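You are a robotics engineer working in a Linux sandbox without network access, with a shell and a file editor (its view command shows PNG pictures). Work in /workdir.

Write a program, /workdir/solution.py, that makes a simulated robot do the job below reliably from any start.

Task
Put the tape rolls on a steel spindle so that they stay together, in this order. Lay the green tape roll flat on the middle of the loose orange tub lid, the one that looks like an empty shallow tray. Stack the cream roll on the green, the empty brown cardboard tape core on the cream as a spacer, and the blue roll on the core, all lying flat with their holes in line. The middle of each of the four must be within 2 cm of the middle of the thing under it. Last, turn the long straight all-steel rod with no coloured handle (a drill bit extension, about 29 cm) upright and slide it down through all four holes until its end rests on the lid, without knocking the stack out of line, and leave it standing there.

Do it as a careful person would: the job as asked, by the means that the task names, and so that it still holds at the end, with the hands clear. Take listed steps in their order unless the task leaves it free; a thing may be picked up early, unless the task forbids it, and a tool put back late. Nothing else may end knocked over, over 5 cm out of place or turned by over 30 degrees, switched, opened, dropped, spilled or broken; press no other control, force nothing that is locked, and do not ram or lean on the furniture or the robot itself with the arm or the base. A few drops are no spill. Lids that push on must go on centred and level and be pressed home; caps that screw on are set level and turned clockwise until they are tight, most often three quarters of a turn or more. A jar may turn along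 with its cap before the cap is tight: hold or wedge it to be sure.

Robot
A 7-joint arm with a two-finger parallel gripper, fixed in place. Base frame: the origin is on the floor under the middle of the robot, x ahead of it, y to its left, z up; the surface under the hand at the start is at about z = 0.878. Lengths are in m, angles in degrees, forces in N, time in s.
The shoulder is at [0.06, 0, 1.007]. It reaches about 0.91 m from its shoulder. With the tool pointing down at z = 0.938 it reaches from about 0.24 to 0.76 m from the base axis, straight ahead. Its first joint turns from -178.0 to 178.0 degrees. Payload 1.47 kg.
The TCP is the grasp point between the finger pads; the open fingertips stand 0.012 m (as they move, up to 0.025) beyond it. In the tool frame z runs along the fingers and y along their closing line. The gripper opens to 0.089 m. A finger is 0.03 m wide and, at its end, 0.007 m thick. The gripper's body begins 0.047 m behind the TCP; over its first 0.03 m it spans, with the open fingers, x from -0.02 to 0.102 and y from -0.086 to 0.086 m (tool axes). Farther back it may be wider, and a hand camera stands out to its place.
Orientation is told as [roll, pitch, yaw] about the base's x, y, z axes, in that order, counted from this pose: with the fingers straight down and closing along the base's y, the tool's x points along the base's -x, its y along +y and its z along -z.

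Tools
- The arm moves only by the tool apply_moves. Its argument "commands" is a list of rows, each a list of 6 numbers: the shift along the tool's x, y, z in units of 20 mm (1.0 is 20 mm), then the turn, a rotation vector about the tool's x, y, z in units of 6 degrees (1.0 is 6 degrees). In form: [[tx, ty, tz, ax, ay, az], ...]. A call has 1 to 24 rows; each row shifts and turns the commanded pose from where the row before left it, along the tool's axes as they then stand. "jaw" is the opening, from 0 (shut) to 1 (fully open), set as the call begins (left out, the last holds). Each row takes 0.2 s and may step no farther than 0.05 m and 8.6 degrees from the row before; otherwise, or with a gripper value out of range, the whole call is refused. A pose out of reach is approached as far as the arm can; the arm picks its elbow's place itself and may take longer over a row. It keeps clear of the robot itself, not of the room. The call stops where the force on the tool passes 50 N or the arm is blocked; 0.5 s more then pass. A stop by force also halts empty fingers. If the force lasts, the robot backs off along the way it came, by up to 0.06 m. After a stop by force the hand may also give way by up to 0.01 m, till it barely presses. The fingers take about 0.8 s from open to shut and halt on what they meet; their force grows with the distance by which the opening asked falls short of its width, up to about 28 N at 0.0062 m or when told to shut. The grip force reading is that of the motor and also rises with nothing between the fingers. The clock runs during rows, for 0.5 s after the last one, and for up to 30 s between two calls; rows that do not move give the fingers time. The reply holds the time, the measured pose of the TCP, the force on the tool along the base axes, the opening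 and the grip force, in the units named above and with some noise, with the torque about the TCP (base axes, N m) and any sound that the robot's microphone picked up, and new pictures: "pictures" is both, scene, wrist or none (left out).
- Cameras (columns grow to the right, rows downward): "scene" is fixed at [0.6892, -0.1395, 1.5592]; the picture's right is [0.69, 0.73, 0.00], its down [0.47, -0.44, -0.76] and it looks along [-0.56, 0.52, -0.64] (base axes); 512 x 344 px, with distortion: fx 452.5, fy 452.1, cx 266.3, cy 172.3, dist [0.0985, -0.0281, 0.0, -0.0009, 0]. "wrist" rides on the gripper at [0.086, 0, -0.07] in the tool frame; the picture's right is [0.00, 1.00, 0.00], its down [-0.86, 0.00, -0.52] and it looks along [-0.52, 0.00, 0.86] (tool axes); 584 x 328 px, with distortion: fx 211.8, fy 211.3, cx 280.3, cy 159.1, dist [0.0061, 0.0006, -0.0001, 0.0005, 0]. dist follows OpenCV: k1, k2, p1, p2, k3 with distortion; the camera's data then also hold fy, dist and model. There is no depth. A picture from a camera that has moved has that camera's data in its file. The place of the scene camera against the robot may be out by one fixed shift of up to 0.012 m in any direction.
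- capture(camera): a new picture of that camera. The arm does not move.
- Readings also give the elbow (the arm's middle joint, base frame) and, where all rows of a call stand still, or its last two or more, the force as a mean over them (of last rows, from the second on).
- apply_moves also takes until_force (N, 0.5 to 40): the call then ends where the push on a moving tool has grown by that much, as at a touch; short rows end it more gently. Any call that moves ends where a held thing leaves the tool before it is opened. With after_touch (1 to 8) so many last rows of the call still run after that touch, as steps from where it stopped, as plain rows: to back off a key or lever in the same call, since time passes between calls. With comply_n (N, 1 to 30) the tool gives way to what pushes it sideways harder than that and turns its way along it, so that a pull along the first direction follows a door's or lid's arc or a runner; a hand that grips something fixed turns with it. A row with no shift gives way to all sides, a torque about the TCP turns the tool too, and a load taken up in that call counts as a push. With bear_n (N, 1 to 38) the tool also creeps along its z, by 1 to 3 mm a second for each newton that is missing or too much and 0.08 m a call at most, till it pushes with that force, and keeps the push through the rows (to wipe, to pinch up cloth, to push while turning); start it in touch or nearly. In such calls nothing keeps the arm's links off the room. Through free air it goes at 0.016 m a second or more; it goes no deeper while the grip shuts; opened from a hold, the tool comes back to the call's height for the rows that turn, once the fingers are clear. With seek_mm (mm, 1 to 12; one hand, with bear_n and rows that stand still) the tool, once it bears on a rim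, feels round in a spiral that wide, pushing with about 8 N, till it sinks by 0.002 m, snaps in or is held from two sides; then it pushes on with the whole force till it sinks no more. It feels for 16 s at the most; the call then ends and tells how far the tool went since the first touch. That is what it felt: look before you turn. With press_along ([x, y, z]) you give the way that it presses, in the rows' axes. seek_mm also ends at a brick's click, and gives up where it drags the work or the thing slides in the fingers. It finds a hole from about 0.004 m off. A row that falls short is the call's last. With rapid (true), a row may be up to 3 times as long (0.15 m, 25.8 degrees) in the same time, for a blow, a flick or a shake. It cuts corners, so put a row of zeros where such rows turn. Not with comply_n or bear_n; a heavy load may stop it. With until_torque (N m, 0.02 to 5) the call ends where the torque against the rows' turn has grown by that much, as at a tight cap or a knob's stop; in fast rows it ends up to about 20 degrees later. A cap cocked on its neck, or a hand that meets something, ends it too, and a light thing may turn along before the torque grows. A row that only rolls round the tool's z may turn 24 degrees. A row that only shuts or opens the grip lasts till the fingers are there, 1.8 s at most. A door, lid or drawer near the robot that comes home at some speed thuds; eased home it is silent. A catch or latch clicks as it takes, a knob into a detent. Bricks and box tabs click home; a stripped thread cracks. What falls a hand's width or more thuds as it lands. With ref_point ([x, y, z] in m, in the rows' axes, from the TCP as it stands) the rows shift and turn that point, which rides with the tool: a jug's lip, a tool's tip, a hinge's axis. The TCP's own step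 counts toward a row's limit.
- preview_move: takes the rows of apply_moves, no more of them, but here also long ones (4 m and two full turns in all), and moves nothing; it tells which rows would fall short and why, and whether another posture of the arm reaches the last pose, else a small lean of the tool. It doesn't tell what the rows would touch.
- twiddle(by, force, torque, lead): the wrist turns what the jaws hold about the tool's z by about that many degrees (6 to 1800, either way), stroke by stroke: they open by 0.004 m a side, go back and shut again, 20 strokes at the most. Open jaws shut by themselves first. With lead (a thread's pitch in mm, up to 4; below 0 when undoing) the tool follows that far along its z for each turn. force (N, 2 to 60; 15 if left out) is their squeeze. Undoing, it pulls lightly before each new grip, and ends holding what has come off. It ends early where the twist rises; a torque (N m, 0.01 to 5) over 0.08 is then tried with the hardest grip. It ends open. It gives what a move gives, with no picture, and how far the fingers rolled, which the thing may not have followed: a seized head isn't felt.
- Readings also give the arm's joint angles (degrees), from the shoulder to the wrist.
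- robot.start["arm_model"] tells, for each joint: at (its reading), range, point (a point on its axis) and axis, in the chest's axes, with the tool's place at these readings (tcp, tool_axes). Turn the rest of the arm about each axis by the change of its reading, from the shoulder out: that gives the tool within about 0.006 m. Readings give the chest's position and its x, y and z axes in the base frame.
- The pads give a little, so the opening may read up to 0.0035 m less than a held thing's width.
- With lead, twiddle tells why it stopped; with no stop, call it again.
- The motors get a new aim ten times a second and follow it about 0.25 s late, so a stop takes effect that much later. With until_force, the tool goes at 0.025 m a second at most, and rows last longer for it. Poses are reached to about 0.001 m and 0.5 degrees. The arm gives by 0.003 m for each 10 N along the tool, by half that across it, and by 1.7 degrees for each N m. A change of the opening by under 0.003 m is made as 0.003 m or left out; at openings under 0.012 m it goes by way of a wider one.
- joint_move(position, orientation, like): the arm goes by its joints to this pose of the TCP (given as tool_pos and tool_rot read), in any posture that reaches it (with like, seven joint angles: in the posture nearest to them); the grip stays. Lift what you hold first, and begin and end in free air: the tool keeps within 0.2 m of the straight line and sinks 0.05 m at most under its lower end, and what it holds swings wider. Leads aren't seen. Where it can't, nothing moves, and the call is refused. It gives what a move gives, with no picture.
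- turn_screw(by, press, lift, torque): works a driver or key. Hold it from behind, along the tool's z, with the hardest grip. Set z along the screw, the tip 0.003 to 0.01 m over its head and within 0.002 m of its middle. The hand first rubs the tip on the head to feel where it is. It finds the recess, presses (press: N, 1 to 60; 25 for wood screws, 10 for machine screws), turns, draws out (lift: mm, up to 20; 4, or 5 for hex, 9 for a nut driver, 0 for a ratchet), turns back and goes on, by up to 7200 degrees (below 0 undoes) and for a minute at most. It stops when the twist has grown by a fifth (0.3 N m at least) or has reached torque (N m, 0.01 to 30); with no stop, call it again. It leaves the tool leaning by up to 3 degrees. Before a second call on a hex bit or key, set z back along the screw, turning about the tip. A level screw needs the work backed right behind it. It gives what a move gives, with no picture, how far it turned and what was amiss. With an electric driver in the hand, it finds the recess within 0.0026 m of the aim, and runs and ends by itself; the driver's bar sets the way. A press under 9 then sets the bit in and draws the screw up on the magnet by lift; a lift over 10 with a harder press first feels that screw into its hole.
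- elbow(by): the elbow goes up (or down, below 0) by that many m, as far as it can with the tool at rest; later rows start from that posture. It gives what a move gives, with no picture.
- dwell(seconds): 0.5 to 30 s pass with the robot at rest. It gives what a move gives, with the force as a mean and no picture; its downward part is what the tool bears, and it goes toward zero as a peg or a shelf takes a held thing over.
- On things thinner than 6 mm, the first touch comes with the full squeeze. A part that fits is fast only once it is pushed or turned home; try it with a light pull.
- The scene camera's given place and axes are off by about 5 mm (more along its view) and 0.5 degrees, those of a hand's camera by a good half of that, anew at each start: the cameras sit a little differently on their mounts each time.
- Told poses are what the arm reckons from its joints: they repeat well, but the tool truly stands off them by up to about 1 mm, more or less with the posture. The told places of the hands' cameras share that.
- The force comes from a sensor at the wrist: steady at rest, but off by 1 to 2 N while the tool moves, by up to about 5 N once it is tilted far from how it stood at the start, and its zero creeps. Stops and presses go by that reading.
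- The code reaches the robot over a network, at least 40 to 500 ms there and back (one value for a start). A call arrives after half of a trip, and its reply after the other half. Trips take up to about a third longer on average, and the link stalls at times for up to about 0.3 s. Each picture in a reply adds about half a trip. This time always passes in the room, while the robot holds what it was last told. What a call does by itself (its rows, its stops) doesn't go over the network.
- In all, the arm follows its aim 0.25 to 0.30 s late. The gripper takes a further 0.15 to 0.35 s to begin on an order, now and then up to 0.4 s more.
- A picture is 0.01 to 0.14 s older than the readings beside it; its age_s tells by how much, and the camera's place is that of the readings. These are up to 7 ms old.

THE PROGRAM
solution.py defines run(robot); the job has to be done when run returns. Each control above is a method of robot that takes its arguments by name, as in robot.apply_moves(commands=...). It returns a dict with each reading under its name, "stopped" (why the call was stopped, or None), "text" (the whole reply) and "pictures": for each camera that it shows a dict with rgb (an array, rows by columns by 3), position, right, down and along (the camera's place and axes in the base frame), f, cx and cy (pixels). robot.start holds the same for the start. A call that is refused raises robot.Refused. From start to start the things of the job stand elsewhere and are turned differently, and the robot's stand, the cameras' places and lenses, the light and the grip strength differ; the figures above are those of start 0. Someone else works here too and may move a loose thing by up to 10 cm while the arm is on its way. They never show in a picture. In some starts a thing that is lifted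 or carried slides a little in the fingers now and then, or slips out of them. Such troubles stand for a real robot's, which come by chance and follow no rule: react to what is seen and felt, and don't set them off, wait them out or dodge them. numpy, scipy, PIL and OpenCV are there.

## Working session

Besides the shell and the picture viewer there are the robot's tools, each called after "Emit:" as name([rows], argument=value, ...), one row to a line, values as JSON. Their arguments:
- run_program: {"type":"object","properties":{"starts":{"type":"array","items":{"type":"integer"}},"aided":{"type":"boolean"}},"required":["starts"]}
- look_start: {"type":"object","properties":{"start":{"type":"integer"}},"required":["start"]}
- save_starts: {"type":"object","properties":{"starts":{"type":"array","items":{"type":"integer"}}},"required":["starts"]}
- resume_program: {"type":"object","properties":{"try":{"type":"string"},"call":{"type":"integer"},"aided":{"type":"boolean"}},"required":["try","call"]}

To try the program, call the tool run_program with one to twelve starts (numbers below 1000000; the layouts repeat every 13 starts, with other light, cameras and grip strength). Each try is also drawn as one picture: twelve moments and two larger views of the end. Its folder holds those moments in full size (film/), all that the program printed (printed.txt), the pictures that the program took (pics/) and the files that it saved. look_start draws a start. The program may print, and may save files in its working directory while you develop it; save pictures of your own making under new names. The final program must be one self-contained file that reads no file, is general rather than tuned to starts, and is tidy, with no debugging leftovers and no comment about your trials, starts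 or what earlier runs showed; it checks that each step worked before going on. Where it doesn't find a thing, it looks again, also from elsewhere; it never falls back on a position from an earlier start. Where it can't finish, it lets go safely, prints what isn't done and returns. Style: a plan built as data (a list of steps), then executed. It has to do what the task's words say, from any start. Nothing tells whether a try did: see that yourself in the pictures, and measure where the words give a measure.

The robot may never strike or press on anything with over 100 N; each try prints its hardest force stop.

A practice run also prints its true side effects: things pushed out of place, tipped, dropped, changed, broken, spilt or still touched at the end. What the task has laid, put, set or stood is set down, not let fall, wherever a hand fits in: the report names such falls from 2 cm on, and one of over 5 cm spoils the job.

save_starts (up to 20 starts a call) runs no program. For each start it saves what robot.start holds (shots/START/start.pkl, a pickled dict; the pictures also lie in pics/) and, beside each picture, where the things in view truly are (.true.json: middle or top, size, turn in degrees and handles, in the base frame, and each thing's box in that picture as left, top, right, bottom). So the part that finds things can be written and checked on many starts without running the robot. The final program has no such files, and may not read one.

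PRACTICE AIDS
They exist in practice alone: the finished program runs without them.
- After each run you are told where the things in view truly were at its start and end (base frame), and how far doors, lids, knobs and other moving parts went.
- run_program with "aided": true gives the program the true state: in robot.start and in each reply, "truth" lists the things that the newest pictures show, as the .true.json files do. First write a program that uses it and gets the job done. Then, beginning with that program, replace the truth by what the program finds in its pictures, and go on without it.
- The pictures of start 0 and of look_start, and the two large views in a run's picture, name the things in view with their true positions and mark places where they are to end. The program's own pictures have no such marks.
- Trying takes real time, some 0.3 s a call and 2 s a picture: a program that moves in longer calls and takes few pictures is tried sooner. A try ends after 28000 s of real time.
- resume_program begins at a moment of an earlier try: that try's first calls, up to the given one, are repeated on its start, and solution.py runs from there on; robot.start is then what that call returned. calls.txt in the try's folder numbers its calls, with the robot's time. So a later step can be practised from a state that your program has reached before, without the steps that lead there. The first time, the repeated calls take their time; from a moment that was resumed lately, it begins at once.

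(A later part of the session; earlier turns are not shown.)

View /workdir/runs/006_start0/film.png

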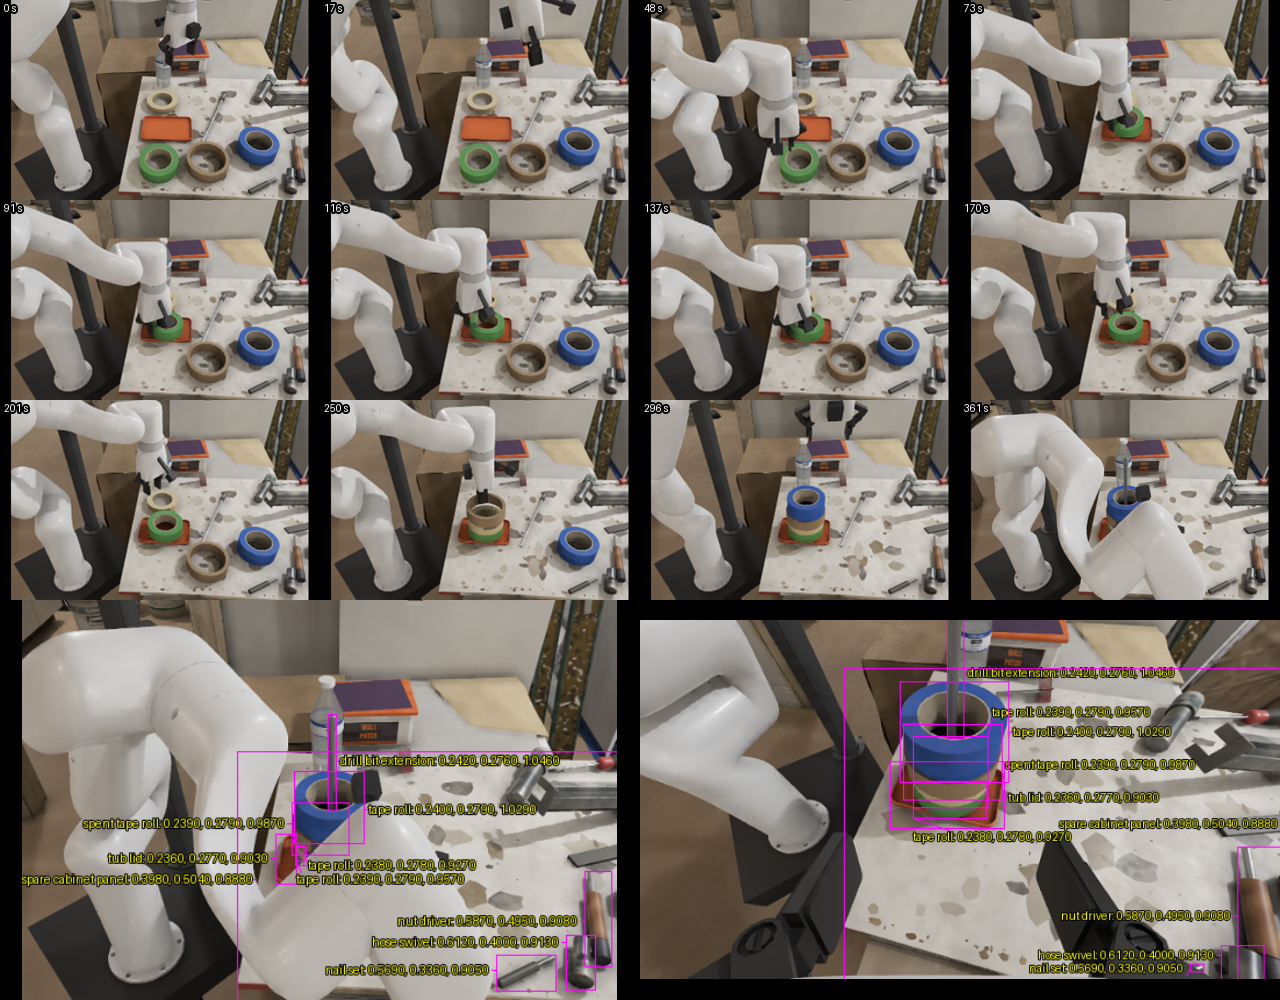

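```bash
cd /workdir/runs/006_start0; ls; cut -c1-230 trace.txt | sed -n 1,175p
```

```text
bench.pkl
calls.txt
film
film.png
log.pkl
pics
printed.txt
solution.py
trace.txt
#0  0.0 [0.1873, 0.3894, 1.127] [-0.1, 0.1, 0.0] F [0.0, 0.0, 0.0] w 0.0887 0.1 q [71, -12, 0, 103, 0, 89, -108]  
#1 survey 0.9 [0.1873, 0.3895, 1.127] [-0.1, 0.1, 0.0] F [-0.1, -0.1, 0.0] w 0.0887 0.1 q [71, -12, 0, 103, 0, 89, -108]  
#2 survey/look 1.8 [0.1873, 0.3895, 1.127] [-0.1, 0.1, 0.0] F [0.1, 0.0, 0.1] w 0.0887 0.0 q [71, -12, 0, 103, 0, 89, -108]  
#3 survey 5.0 [0.1875, 0.3893, 1.2585] [-0.1, 0.1, 0.0] F [-0.1, 0.1, -0.1] w 0.0887 0.1 q [70, -1, 2, 68, 0, 113, -108]  
#4 survey/swing_to 6.3 [0.2646, 0.3355, 1.228] [0.0, 15.0, -39.0] F [-0.4, -0.1, -0.3] w 0.0887 0.1 q [48, -10, 0, 85, 16, 105, -88]  
#5 survey/look 7.2 [0.2644, 0.3355, 1.2276] [-0.1, 15.0, -39.0] F [-0.1, -0.1, -0.2] w 0.0887 0.1 q [48, -10, 0, 85, 16, 105, -88]  
#6 survey 8.6 [0.2395, 0.2932, 1.2276] [0.0, 15.0, -39.1] F [0.0, 0.0, 0.0] w 0.0887 0.1 q [48, -19, 0, 94, 15, 106, -90]  
#7 survey/look 9.5 [0.2391, 0.2933, 1.2278] [-0.1, 15.0, -39.0] F [-0.1, -0.2, 0.3] w 0.0887 0.1 q [48, -19, 0, 94, 15, 106, -90]  
#8 survey 10.8 [0.2957, 0.2959, 1.2285] [0.2, 15.1, -38.9] F [-0.1, -0.4, 0.3] w 0.0887 0.0 q [46, -11, -4, 86, 15, 107, -95]  
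#9 survey/look 11.7 [0.2957, 0.296, 1.2282] [0.3, 15.0, -38.9] F [-0.1, -0.3, -0.1] w 0.0887 0.0 q [46, -11, -4, 86, 15, 107, -95]  
#10 survey/swing_to 16.2 [0.3381, 0.3418, 1.2281] [-0.1, 15.0, -129.3] F [-0.3, -0.2, 0.1] w 0.0887 0.1 q [49, -14, 2, 92, 0, 86, 0]  
#11 survey/look 17.1 [0.3376, 0.3421, 1.2281] [-0.1, 15.0, -128.9] F [-0.2, -0.2, 0.0] w 0.0887 0.1 q [49, -14, 2, 92, 1, 86, -1]  
#12 survey 18.4 [0.3065, 0.3035, 1.2273] [-0.1, 15.0, -128.9] F [-0.1, 0.0, 0.1] w 0.0887 0.1 q [48, -23, 2, 100, 1, 87, -1]  
#13 survey/look 19.3 [0.3068, 0.3037, 1.2275] [-0.1, 15.0, -128.9] F [-0.2, -0.3, 0.0] w 0.0887 0.0 q [48, -23, 2, 100, 1, 87, -1]  
#14 survey 20.7 [0.3637, 0.2986, 1.2284] [-0.1, 15.0, -128.9] F [-0.3, -0.1, -0.1] w 0.0887 0.1 q [46, -16, -2, 95, 1, 87, -7]  
#15 survey/look 21.6 [0.3634, 0.2987, 1.2283] [-0.1, 15.0, -128.9] F [-0.2, 0.0, -0.1] w 0.0887 0.0 q [46, -16, -2, 95, 1, 87, -7]  
#16 survey/swing_to 26.1 [0.3446, 0.2691, 1.2277] [-0.3, 15.0, 141.0] F [0.2, -0.2, 0.0] w 0.0887 0.1 q [49, -10, 4, 86, -15, 104, 88]  
#17 survey/look 27.0 [0.3445, 0.269, 1.2278] [-0.2, 15.0, 141.1] F [0.0, -0.2, -0.1] w 0.0887 0.1 q [49, -10, 4, 86, -15, 104, 88]  
#18 survey 28.4 [0.3082, 0.2339, 1.2282] [0.2, 15.0, 141.2] F [0.2, 0.0, 0.1] w 0.0887 0.1 q [51, -19, 3, 94, -15, 106, 89]  
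#19 survey/look 29.3 [0.3084, 0.2342, 1.2283] [0.3, 15.0, 141.2] F [0.0, 0.0, 0.1] w 0.0887 0.0 q [51, -19, 3, 94, -15, 106, 89]  
#20 survey 30.6 [0.3643, 0.2229, 1.2278] [-0.2, 15.0, 140.6] F [-0.3, -0.3, 0.2] w 0.0887 0.1 q [48, -14, -1, 90, -16, 103, 83]  
#21 survey/look 31.5 [0.3642, 0.2231, 1.2276] [-0.2, 15.0, 140.6] F [-0.3, -0.3, 0.1] w 0.0887 0.1 q [48, -14, -1, 90, -16, 103, 83]  
     calibrate [ 0.0005  0.0023  0.0006  0.0022 -0.0033  0.0013] 0.8969358969951167
        lid [0.2316 0.2895 0.9024] tilt 0.0 err [-1.4 -0.5 -0.6] true tilt 0
        green [0.3237 0.1687 0.9157] tilt 0.0 err [-1.3 -1.3 -0.3] true tilt 0
        cream [0.1212 0.3687 0.909 ] tilt 0.0 err [-1.8 -0.3 -0. ] true tilt 0
        core [0.4179 0.2767 0.915 ] tilt 0.0 err [-1.1 -0.3 -1. ] true tilt 0
        blue [0.4869 0.431  0.9206] tilt 0.0 err [-1.1  0.  -1.4] true tilt 0
     options 22 [-0.0419 -0.0418 -0.0416 -0.0414]
#22 stack_ring/pick_ring/travel 47.5 [0.2935, 0.1338, 1.008] [0.1, 0.0, 139.6] F [0.0, 0.1, 0.2] w 0.0415 0.1 q [47, -43, -13, 146, -9, 77, 80]  
#23 stack_ring/pick_ring/look 48.4 [0.2936, 0.1339, 1.0081] [0.1, 0.0, 139.7] F [0.0, -0.1, 0.5] w 0.0415 0.1 q [47, -43, -13, 145, -9, 78, 80]  
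     measure True green [0.3241 0.1684 0.9161] tilt 0.0 err [-0.9 -1.6  0.1] true tilt 0
#24 stack_ring/pick_ring 50.0 [0.2943, 0.1326, 0.9681] [0.2, 0.0, 139.1] F [-0.1, 0.1, 0.1] w 0.0415 0.0 q [46, -43, -14, 152, -10, 71, 80]  
#25 stack_ring/pick_ring/look 50.9 [0.2942, 0.1327, 0.9683] [0.1, 0.0, 139.2] F [-0.2, 0.2, 0.3] w 0.0415 0.1 q [46, -43, -13, 152, -10, 71, 80]  
     measure True green [0.3242 0.168  0.9164] tilt 0.0 err [-0.8 -2.   0.4] true tilt 0
#26 stack_ring/pick_ring 52.1 [0.2942, 0.1327, 0.9683] [0.1, 0.0, 139.2] F [-0.2, 0.0, 0.1] w 0.0415 0.0 q [46, -43, -13, 152, -10, 71, 80]  
#27 stack_ring/pick_ring/take 54.2 [0.294, 0.1327, 0.9397] [-0.2, 0.0, 139.2] F [0.1, -0.1, -0.2] w 0.0415 0.0 q [46, -42, -15, 156, -11, 65, 80]  
#28 stack_ring/pick_ring/take/feel_for_table 57.9 [0.2942, 0.133, 0.9218] [-0.2, 0.0, 139.6] F [-0.2, 0.0, 0.2] w 0.0415 0.7 q [46, -40, -15, 158, -11, 62, 80] stopped in row 15: the force on the tool changed by as much as was ask
     table 0.8984632822390478 [ 0.0005  0.0027 -0.0009  0.0022 -0.0033  0.0013]
#29 stack_ring/pick_ring/take 59.0 [0.2938, 0.1327, 0.9302] [0.2, 0.0, 139.2] F [0.1, -0.3, 0.0] w 0.0415 0.1 q [46, -41, -15, 157, -11, 64, 80]  
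#30 stack_ring/pick_ring/take/grip 60.7 [0.2938, 0.1326, 0.9302] [0.1, 0.1, 139.3] F [0.4, 0.8, 0.2] w 0.0248 28.4 q [46, -41, -15, 157, -11, 64, 80]  
     * true green [0.323, 0.167, 0.916] 45.0 0
#31 stack_ring/pick_ring/take 62.0 [0.294, 0.133, 0.945] [0.3, 0.0, 139.2] F [-0.2, -0.2, -1.8] w 0.0248 28.0 q [46, -42, -14, 155, -10, 67, 80]  
     * true green [0.323, 0.167, 0.93] 45.0 0
#32 stack_ring/pick_ring/look_at_load/look 62.9 [0.2941, 0.133, 0.9451] [0.3, 0.1, 139.2] F [0.0, -0.1, -1.6] w 0.0248 28.0 q [46, -42, -14, 155, -10, 67, 80]  
     held green [0.321  0.1667 0.9304] tilt 0.9 err [-2.  -0.3 -0.6] true tilt 0 in hand [ -1.6 -43.2  14.5]
     options 22 [-0.0321 -0.0319 -0.0319 -0.0313]
#33 stack_ring/place_ring/travel 64.4 [0.2935, 0.1329, 0.973] [0.3, 0.1, 139.3] F [0.2, -0.1, -1.7] w 0.0248 28.0 q [46, -43, -13, 151, -9, 72, 80]  
     * true green [0.323, 0.167, 0.958] 45.0 0
#34 stack_ring/place_ring/travel 67.6 [0.25, 0.3698, 0.9679] [-0.4, 0.0, 165.0] F [-0.1, -0.1, -1.8] w 0.0248 28.1 q [61, -10, 2, 128, 0, 62, 78]  
     * true green [0.262, 0.413, 0.954] 70.0 1
#35 stack_ring/place_ring/look_at_load/look 68.5 [0.2499, 0.3698, 0.9684] [-0.3, 0.0, 165.0] F [0.2, 0.0, -1.7] w 0.0248 28.4 q [61, -10, 2, 128, 0, 62, 78]  
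     held green [0.2593 0.4119 0.9539] tilt 0.8 err [-2.7 -1.1 -0.1] true tilt 0 in hand [ -1.8 -43.1  14.8]
     measure True lid [0.2331 0.288  0.9045] tilt 0.0 err [ 0.1 -2.   1.5] true tilt 0
#36 stack_ring/place_ring/travel 70.8 [0.224, 0.2449, 0.9634] [0.0, -0.2, 165.0] F [0.3, -0.1, -1.4] w 0.0248 27.8 q [61, -35, -4, 149, -2, 66, 74]  
     * true green [0.235, 0.289, 0.949] 70.0 0
#37 stack_ring/place_ring/look_at_load/look 71.7 [0.224, 0.2453, 0.9629] [0.0, -0.2, 165.1] F [0.0, 0.1, -1.6] w 0.0248 27.8 q [61, -35, -4, 149, -2, 66, 74]  
     held green [0.2333 0.2874 0.9484] tilt 0.7 err [-1.7 -1.6 -0.6] true tilt 0 in hand [ -1.8 -43.1  14.5]
     still lid True 1.0 51 [-0.   0.3 -0.3]
#38 stack_ring/place_ring/set_ring_down 73.2 [0.2239, 0.2458, 0.9548] [0.3, 0.3, 165.0] F [0.1, 0.1, -1.6] w 0.0248 27.5 q [61, -34, -4, 150, -3, 65, 74]  
     * true green [0.236, 0.289, 0.94] 70.0 0
#39 stack_ring/place_ring/set_ring_down/lower 76.0 [0.2237, 0.2458, 0.9418] [-0.2, 0.1, 165.1] F [0.2, 0.3, 0.0] w 0.0248 27.9 q [61, -34, -4, 152, -3, 62, 74] stopped in row 11: the force on the tool changed by as much as was ask
     * true green [0.235, 0.289, 0.928] 70.0 0
#40 place_ring/set_ring_down/release/grip 77.5 [0.2236, 0.2457, 0.9418] [-0.2, 0.1, 165.1] F [0.1, -0.2, 0.0] w 0.0418 0.1 q [61, -34, -4, 152, -3, 62, 74]  
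     * true green [0.237, 0.288, 0.923] 69.0 5
#41 stack_ring/place_ring/set_ring_down/release 79.5 [0.2237, 0.2456, 1.0218] [-0.2, 0.1, 165.1] F [-0.1, 0.0, -0.1] w 0.0418 0.0 q [60, -37, -3, 140, -2, 76, 73]  
#42 stack_ring/place_ring/set_ring_down/look 80.4 [0.2238, 0.2456, 1.0216] [-0.2, 0.1, 165.1] F [-0.2, -0.2, 0.1] w 0.0418 0.1 q [60, -37, -3, 140, -2, 76, 73]  
     measure True green [0.2365 0.2868 0.9252] tilt 4.7 err [-0.5 -1.2  2.2] true tilt 5
     options 28 [-0.042  -0.0417 -0.0416 -0.0414]
#43 stack_ring/pick_ring/travel 81.8 [0.2193, 0.248, 1.0189] [2.3, 3.7, 164.6] F [0.1, -0.2, 0.1] w 0.0418 0.1 q [59, -35, 1, 140, -4, 77, 77]  
#44 stack_ring/pick_ring/look 82.7 [0.2192, 0.248, 1.0188] [2.3, 3.7, 164.6] F [0.3, -0.1, 0.2] w 0.0418 0.0 q [60, -35, 1, 140, -4, 77, 76]  
     measure True green [0.2364 0.2867 0.9254] tilt 4.8 err [-0.6 -1.3  2.4] true tilt 5
#45 stack_ring/pick_ring 84.2 [0.2208, 0.2453, 0.9793] [3.0, 3.9, 164.6] F [-0.1, 0.0, 0.0] w 0.0418 0.0 q [60, -34, 0, 145, -5, 71, 77]  
#46 stack_ring/pick_ring/look 85.1 [0.2208, 0.2453, 0.9794] [3.0, 3.9, 164.6] F [0.0, -0.1, 0.2] w 0.0418 0.0 q [60, -34, 0, 146, -5, 71, 77]  
     measure True green [0.2368 0.287  0.9254] tilt 4.8 err [-0.2 -1.   2.4] true tilt 5
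#47 stack_ring/pick_ring 86.3 [0.2223, 0.2452, 0.9793] [2.5, 4.1, 164.6] F [0.0, -0.3, 0.0] w 0.0418 0.0 q [60, -35, 0, 146, -5, 70, 77]  
#48 stack_ring/pick_ring/take 89.2 [0.2234, 0.2433, 0.9394] [2.6, 4.1, 165.1] F [0.0, 0.3, 0.1] w 0.0418 0.1 q [59, -33, 0, 151, -5, 63, 77]  
#49 stack_ring/pick_ring/take/grip 91.3 [0.2233, 0.2434, 0.9396] [2.5, 4.1, 165.1] F [-0.3, 0.3, 0.4] w 0.0245 27.9 q [59, -33, 0, 151, -5, 63, 77]  
     * true green [0.236, 0.286, 0.923] 69.0 5
     * true lid [0.235, 0.287, 0.903] 134.0 0
#50 stack_ring/pick_ring/take 92.5 [0.2236, 0.2432, 0.9542] [2.7, 4.1, 165.0] F [-0.2, 0.0, -1.9] w 0.0245 27.4 q [59, -34, 0, 149, -5, 66, 76]  
     * true green [0.236, 0.286, 0.938] 69.0 5
#51 stack_ring/pick_ring/look_at_load/look 93.4 [0.2235, 0.2432, 0.954] [2.7, 4.1, 165.1] F [-0.2, 0.1, -1.8] w 0.0245 27.7 q [59, -34, 0, 149, -5, 66, 76]  
     held green [0.2335 0.2842 0.9372] tilt 4.4 err [-2.5 -1.8 -0.8] true tilt 5 in hand [ -2.1 -42.9  14.7]
     options 23 [-0.0344 -0.0341 -0.0338 -0.0332]
#52 stack_ring/place_ring/travel 94.7 [0.2234, 0.2426, 0.9685] [2.6, 4.1, 165.0] F [0.2, 0.1, -1.8] w 0.0245 28.3 q [59, -35, 0, 148, -5, 69, 76]  
     * true green [0.236, 0.285, 0.952] 69.0 5
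#53 stack_ring/place_ring/travel 96.8 [0.2512, 0.369, 0.968] [-0.1, 0.4, 164.9] F [0.0, -0.1, -1.6] w 0.0245 28.0 q [61, -10, 2, 128, 0, 62, 78]  
     * true green [0.263, 0.413, 0.954] 69.0 0
#54 stack_ring/place_ring/look_at_load/look 97.7 [0.2512, 0.3685, 0.968] [-0.1, 0.4, 164.9] F [-0.1, -0.1, -1.5] w 0.0245 28.1 q [61, -10, 1, 128, 0, 62, 78]  
     held green [0.2608 0.4103 0.9532] tilt 0.5 err [-2.2 -1.7 -0.8] true tilt 0 in hand [ -1.7 -42.9  14.9]
     measure True lid [0.234  0.2853 0.9043] tilt 0.0 err [-1.  -1.7  1.3] true tilt 0
#55 stack_ring/place_ring/travel 100.1 [0.2242, 0.2435, 0.9623] [0.1, -0.3, 164.8] F [-0.1, 0.1, -1.4] w 0.0245 28.1 q [59, -35, -3, 149, -2, 66, 73]  
     * true green [0.236, 0.287, 0.948] 69.0 0
#56 stack_ring/place_ring/look_at_load/look 101.0 [0.2245, 0.2438, 0.9629] [0.2, -0.3, 164.9] F [-0.1, 0.2, -1.3] w 0.0245 28.1 q [59, -35, -3, 149, -2, 67, 73]  
     held green [0.2334 0.286  0.9483] tilt 1.5 err [-2.6 -1.  -0.7] true tilt 0 in hand [ -2.4 -43.1  14.5]
     still lid True 1.0 51 [ 0.3  0.2 -0. ]
#57 stack_ring/place_ring/set_ring_down 102.7 [0.2251, 0.2427, 0.955] [-0.2, 0.0, 164.9] F [-0.1, 0.1, -1.3] w 0.0245 28.2 q [59, -35, -3, 150, -2, 65, 72]  
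     * true green [0.237, 0.287, 0.941] 69.0 0
#58 stack_ring/place_ring/set_ring_down/lower 105.6 [0.225, 0.2428, 0.9418] [-0.1, 0.0, 165.4] F [0.2, 0.3, 0.0] w 0.0245 27.1 q [59, -34, -3, 152, -2, 62, 72] stopped in row 11: the force on the tool changed by as much as was ask
     * true green [0.236, 0.287, 0.928] 70.0 0
#59 place_ring/set_ring_down/release/grip 107.3 [0.225, 0.2427, 0.9418] [-0.1, 0.0, 165.4] F [0.1, -0.1, 0.0] w 0.0418 0.0 q [59, -34, -3, 152, -2, 62, 72]  
     * true green [0.237, 0.286, 0.923] 69.0 5
#60 stack_ring/place_ring/set_ring_down/release 109.4 [0.2243, 0.2425, 1.0217] [-0.2, 0.0, 165.4] F [-0.1, 0.0, -0.2] w 0.0418 0.1 q [58, -37, -2, 140, -1, 76, 72]  
#61 stack_ring/place_ring/set_ring_down/look 110.3 [0.2243, 0.2425, 1.0213] [-0.1, 0.0, 165.4] F [0.0, 0.0, -0.5] w 0.0418 0.1 q [58, -37, -2, 140, -1, 76, 72]  
     measure True green [0.2367 0.2846 0.9255] tilt 4.7 err [-0.3 -1.4  2.5] true tilt 5
     options 28 [-0.042  -0.0417 -0.0416 -0.0414]
#62 stack_ring/pick_ring/travel 111.6 [0.2207, 0.2464, 1.0198] [2.6, 4.1, 165.5] F [0.4, -0.1, -0.1] w 0.0418 0.0 q [58, -36, 2, 140, -4, 77, 75]  
#63 stack_ring/pick_ring/look 112.5 [0.2205, 0.2464, 1.0198] [2.6, 4.1, 165.5] F [0.5, -0.3, 0.1] w 0.0418 0.1 q [58, -36, 2, 140, -4, 77, 75]  
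     measure True green [0.2365 0.2846 0.9255] tilt 4.7 err [-0.5 -1.4  2.5] true tilt 5
#64 stack_ring/pick_ring 114.1 [0.2225, 0.2424, 0.9794] [3.1, 3.8, 166.0] F [-0.1, 0.0, 0.4] w 0.0418 0.0 q [59, -35, 1, 146, -4, 71, 75]  
#65 stack_ring/pick_ring/look 115.0 [0.2223, 0.2424, 0.9793] [3.1, 3.9, 166.0] F [-0.1, -0.2, 0.1] w 0.0418 0.1 q [59, -35, 1, 146, -4, 71, 75]  
     measure True green [0.2369 0.2846 0.9254] tilt 4.8 err [-0.1 -1.4  2.4] true tilt 5
#66 stack_ring/pick_ring 116.2 [0.2231, 0.243, 0.9794] [2.4, 3.7, 166.0] F [-0.1, -0.2, 0.1] w 0.0418 0.0 q [59, -35, 0, 146, -4, 70, 75]  
#67 stack_ring/pick_ring/take 119.3 [0.2249, 0.2404, 0.9397] [2.6, 4.1, 165.5] F [0.1, 0.0, 0.3] w 0.0418 0.1 q [58, -34, 1, 152, -5, 63, 75]  
#68 stack_ring/pick_ring/take/grip 121.0 [0.2248, 0.2405, 0.9399] [2.6, 4.1, 165.5] F [0.0, 0.3, 0.6] w 0.0245 27.7 q [58, -34, 1, 152, -5, 63, 75]  
     * true green [0.237, 0.283, 0.923] 68.0 5
     * true lid [0.235, 0.284, 0.903] 133.0 0
#69 stack_ring/pick_ring/take 122.2 [0.2249, 0.2404, 0.9552] [2.7, 4.1, 165.5] F [0.0, 0.0, -1.6] w 0.0245 27.8 q [58, -34, 1, 150, -4, 66, 75]  
     * true green [0.237, 0.283, 0.938] 68.0 5
#70 stack_ring/pick_ring/look_at_load/look 123.1 [0.2249, 0.2403, 0.9549] [2.7, 4.1, 165.5] F [0.0, -0.2, -1.6] w 0.0245 28.2 q [58, -34, 1, 150, -4, 66, 75]  
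     held green [0.2346 0.2816 0.938 ] tilt 4.4 err [-2.4 -1.4  0. ] true tilt 5 in hand [ -2.1 -43.2  14.7]
     options 24 [-0.0344 -0.034  -0.0338 -0.0332]
#71 stack_ring/place_ring/travel 124.4 [0.2253, 0.2406, 0.9678] [2.7, 4.1, 165.5] F [-0.2, -0.1, -1.3] w 0.0245 28.5 q [58, -35, 1, 148, -4, 68, 75]  
     * true green [0.238, 0.283, 0.951] 68.0 5
#72 stack_ring/place_ring/travel 126.5 [0.2505, 0.3652, 0.9676] [-0.3, -0.1, 165.3] F [-0.1, -0.2, -1.6] w 0.0245 28.2 q [58, -11, 4, 129, 1, 62, 76]  
     * true green [0.262, 0.409, 0.953] 68.0 0
#73 stack_ring/place_ring/look_at_load/look 127.4 [0.2507, 0.3654, 0.968] [-0.3, 0.0, 165.3] F [-0.4, 0.0, -1.8] w 0.0245 27.6 q [58, -11, 4, 129, 1, 62, 76]  
     held green [0.2599 0.4075 0.9534] tilt 1.1 err [-2.1 -1.5 -0.6] true tilt 0 in hand [ -1.8 -43.   14.8]
     measure True lid [0.2349 0.2819 0.9045] tilt 0.0 err [-0.1 -2.1  1.5] true tilt 0
#74 stack_ring/place_ring/travel 129.8 [0.2253, 0.2398, 0.964] [0.1, -0.3, 164.8] F [0.1, -0.1, -1.3] w 0.0245 28.6 q [57, -36, -2, 149, -1, 67, 71]  
     * true green [0.237, 0.283, 0.949] 68.0 0
#75 stack_ring/place_ring/look_at_load/look 130.7 [0.2249, 0.24, 0.9641] [0.1, -0.2, 164.9] F [-0.2, 0.0, -1.3] w 0.0245 28.0 q [57, -36, -2, 149, -1, 67, 71]  
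     * true green [0.236, 0.284, 0.95] 68.0 0
     held green [0.2334 0.2821 0.9494] tilt 1.6 err [-2.6 -1.9 -0.6] true tilt 0 in hand [ -2.7 -42.9  14.6]
     still lid True 0.98 51 [-0.4  0.3 -0.1]
#76 stack_ring/place_ring/set_ring_down 132.3 [0.2267, 0.2391, 0.955] [0.0, 0.5, 164.9] F [0.0, -0.1, -1.2] w 0.0245 28.5 q [57, -36, -1, 151, -1, 65, 72]  
     * true green [0.239, 0.283, 0.94] 68.0 0
#77 stack_ring/place_ring/set_ring_down/lower 135.3 [0.2268, 0.2396, 0.9422] [-0.1, 0.1, 164.9] F [-0.3, 0.0, 0.2] w 0.0245 27.4 q [57, -35, -1, 152, -1, 62, 71] stopped in row 11: the force on the tool changed by as much as was a
     * true green [0.239, 0.283, 0.928] 68.0 0
#78 place_ring/set_ring_down/release/grip 136.8 [0.2268, 0.2396, 0.9422] [-0.1, 0.1, 164.9] F [0.0, 0.1, 0.0] w 0.0415 0.0 q [57, -35, -1, 152, -1, 62, 71]  
     * true green [0.239, 0.283, 0.923] 67.0 5
#79 stack_ring/place_ring/set_ring_down/release 138.8 [0.227, 0.2398, 1.0222] [0.2, -0.1, 164.9] F [-0.2, 0.1, -0.2] w 0.0415 0.0 q [56, -37, 0, 140, 0, 77, 70]  
#80 stack_ring/place_ring/set_ring_down/look 139.7 [0.2268, 0.2396, 1.0218] [0.2, -0.1, 164.9] F [0.1, -0.1, -0.2] w 0.0415 0.1 q [56, -37, 0, 140, 0, 77, 70]  
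     measure True green [0.2393 0.2809 0.9253] tilt 4.8 err [ 0.3 -2.1  2.3] true tilt 5
     options 28 [-0.042  -0.0417 -0.0416 -0.0414]
#81 stack_ring/pick_ring/travel 141.1 [0.2224, 0.2424, 1.0189] [2.8, 3.7, 165.5] F [-0.2, -0.1, 0.1] w 0.0415 0.0 q [56, -36, 3, 140, -3, 78, 73]  
#82 stack_ring/pick_ring/look 141.9 [0.2227, 0.2425, 1.0194] [2.7, 3.7, 165.5] F [0.0, 0.1, 0.0] w 0.0415 0.1 q [56, -36, 3, 140, -3, 78, 73]  
     measure True green [0.2389 0.281  0.9256] tilt 4.8 err [-0.1 -2.   2.6] true tilt 5
#83 stack_ring/pick_ring 143.6 [0.2238, 0.2391, 0.9791] [2.7, 4.4, 165.5] F [0.0, -0.3, 0.1] w 0.0415 0.2 q [56, -36, 2, 146, -4, 71, 74]  
#84 stack_ring/pick_ring/look 144.4 [0.2238, 0.2392, 0.9795] [2.7, 4.4, 165.4] F [0.0, -0.4, 0.0] w 0.0415 0.2 q [56, -36, 2, 146, -4, 71, 74]  
     measure True green [0.2391 0.2811 0.9257] tilt 4.8 err [ 0.1 -1.9  2.7] true tilt 5
#85 stack_ring/pick_ring 145.6 [0.2247, 0.24, 0.9797] [2.4, 3.9, 165.4] F [0.3, 0.0, 0.1] w 0.0415 0.2 q [56, -36, 2, 146, -3, 70, 74]  
#86 stack_ring/pick_ring/take 148.7 [0.2265, 0.2365, 0.9404] [2.9, 3.7, 165.5] F [-0.3, -0.2, 0.0] w 0.0415 0.1 q [56, -34, 2, 152, -4, 64, 74]  
#87 stack_ring/pick_ring/take/grip 150.4 [0.2264, 0.2366, 0.9405] [2.9, 3.7, 165.5] F [-0.6, 0.0, 0.3] w 0.0239 27.9 q [56, -34, 2, 152, -4, 64, 74]  
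     * true green [0.239, 0.279, 0.923] 67.0 5
     * true lid [0.235, 0.28, 0.903] 133.0 0
#88 stack_ring/pick_ring/take 151.7 [0.2269, 0.2362, 0.9556] [3.0, 3.7, 165.5] F [-0.2, -0.2, -1.9] w 0.0239 28.4 q [55, -34, 2, 150, -3, 67, 73]  
     * true green [0.239, 0.279, 0.938] 67.0 5
#89 stack_ring/pick_ring/look_at_load/look 152.6 [0.2268, 0.2362, 0.9553] [3.0, 3.7, 165.5] F [-0.2, -0.1, -1.7] w 0.0239 27.8 q [55, -34, 2, 150, -3, 67, 73]  
     held green [0.2363 0.2776 0.9376] tilt 4.4 err [-2.7 -1.4 -0.4] true tilt 5 in hand [ -2.3 -43.3  15.4]
     options 24 [-0.0344 -0.0341 -0.0338 -0.0332]
#90 stack_ring/place_ring/travel 153.9 [0.226, 0.2365, 0.9686] [3.0, 3.7, 165.5] F [-0.3, -0.3, -1.3] w 0.0239 27.8 q [55, -35, 2, 148, -3, 69, 73]  
     * true green [0.238, 0.279, 0.951] 67.0 5
#91 stack_ring/place_ring/travel 156.0 [0.2524, 0.362, 0.9688] [-0.2, 0.2, 164.8] F [-0.2, -0.2, -1.4] w 0.0239 27.7 q [56, -12, 6, 129, 1, 62, 76]  
     * true green [0.264, 0.406, 0.954] 67.0 1
#92 stack_ring/place_ring/look_at_load/look 156.9 [0.2524, 0.3616, 0.9688] [-0.2, 0.2, 164.8] F [-0.3, -0.3, -1.7] w 0.0239 27.5 q [56, -12, 6, 129, 1, 62, 76]  
     held green [0.2612 0.4038 0.9536] tilt 0.4 err [-2.8 -1.2 -0.4] true tilt 1 in hand [ -2.6 -43.   15.4]
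     measure True lid [0.2343 0.2785 0.9042] tilt 0.0 err [-0.7 -1.5  1.2] true tilt 0
#93 stack_ring/place_ring/travel 159.2 [0.2259, 0.2367, 0.9641] [0.2, 0.0, 164.8] F [-0.3, 0.3, -1.5] w 0.0239 27.8 q [55, -36, 0, 149, 0, 67, 70]  
     * true green [0.238, 0.28, 0.949] 67.0 0
#94 stack_ring/place_ring/look_at_load/look 160.1 [0.2259, 0.2371, 0.9641] [0.2, 0.0, 164.9] F [-0.3, 0.4, -1.6] w 0.0239 27.8 q [55, -36, 0, 149, 0, 67, 70]  
     held green [0.2353 0.2793 0.948 ] tilt 0.8 err [-2.7 -1.7 -1. ] true tilt 0 in hand [ -2.  -43.2  16. ]
     still lid True 1.0 51 [ 0.1  0.3 -0. ]
#95 stack_ring/place_ring/set_ring_down 161.6 [0.2248, 0.2361, 0.9559] [0.3, 0.0, 164.9] F [-0.3, 0.1, -1.6] w 0.0239 28.6 q [55, -36, 0, 151, 0, 66, 70]  
```

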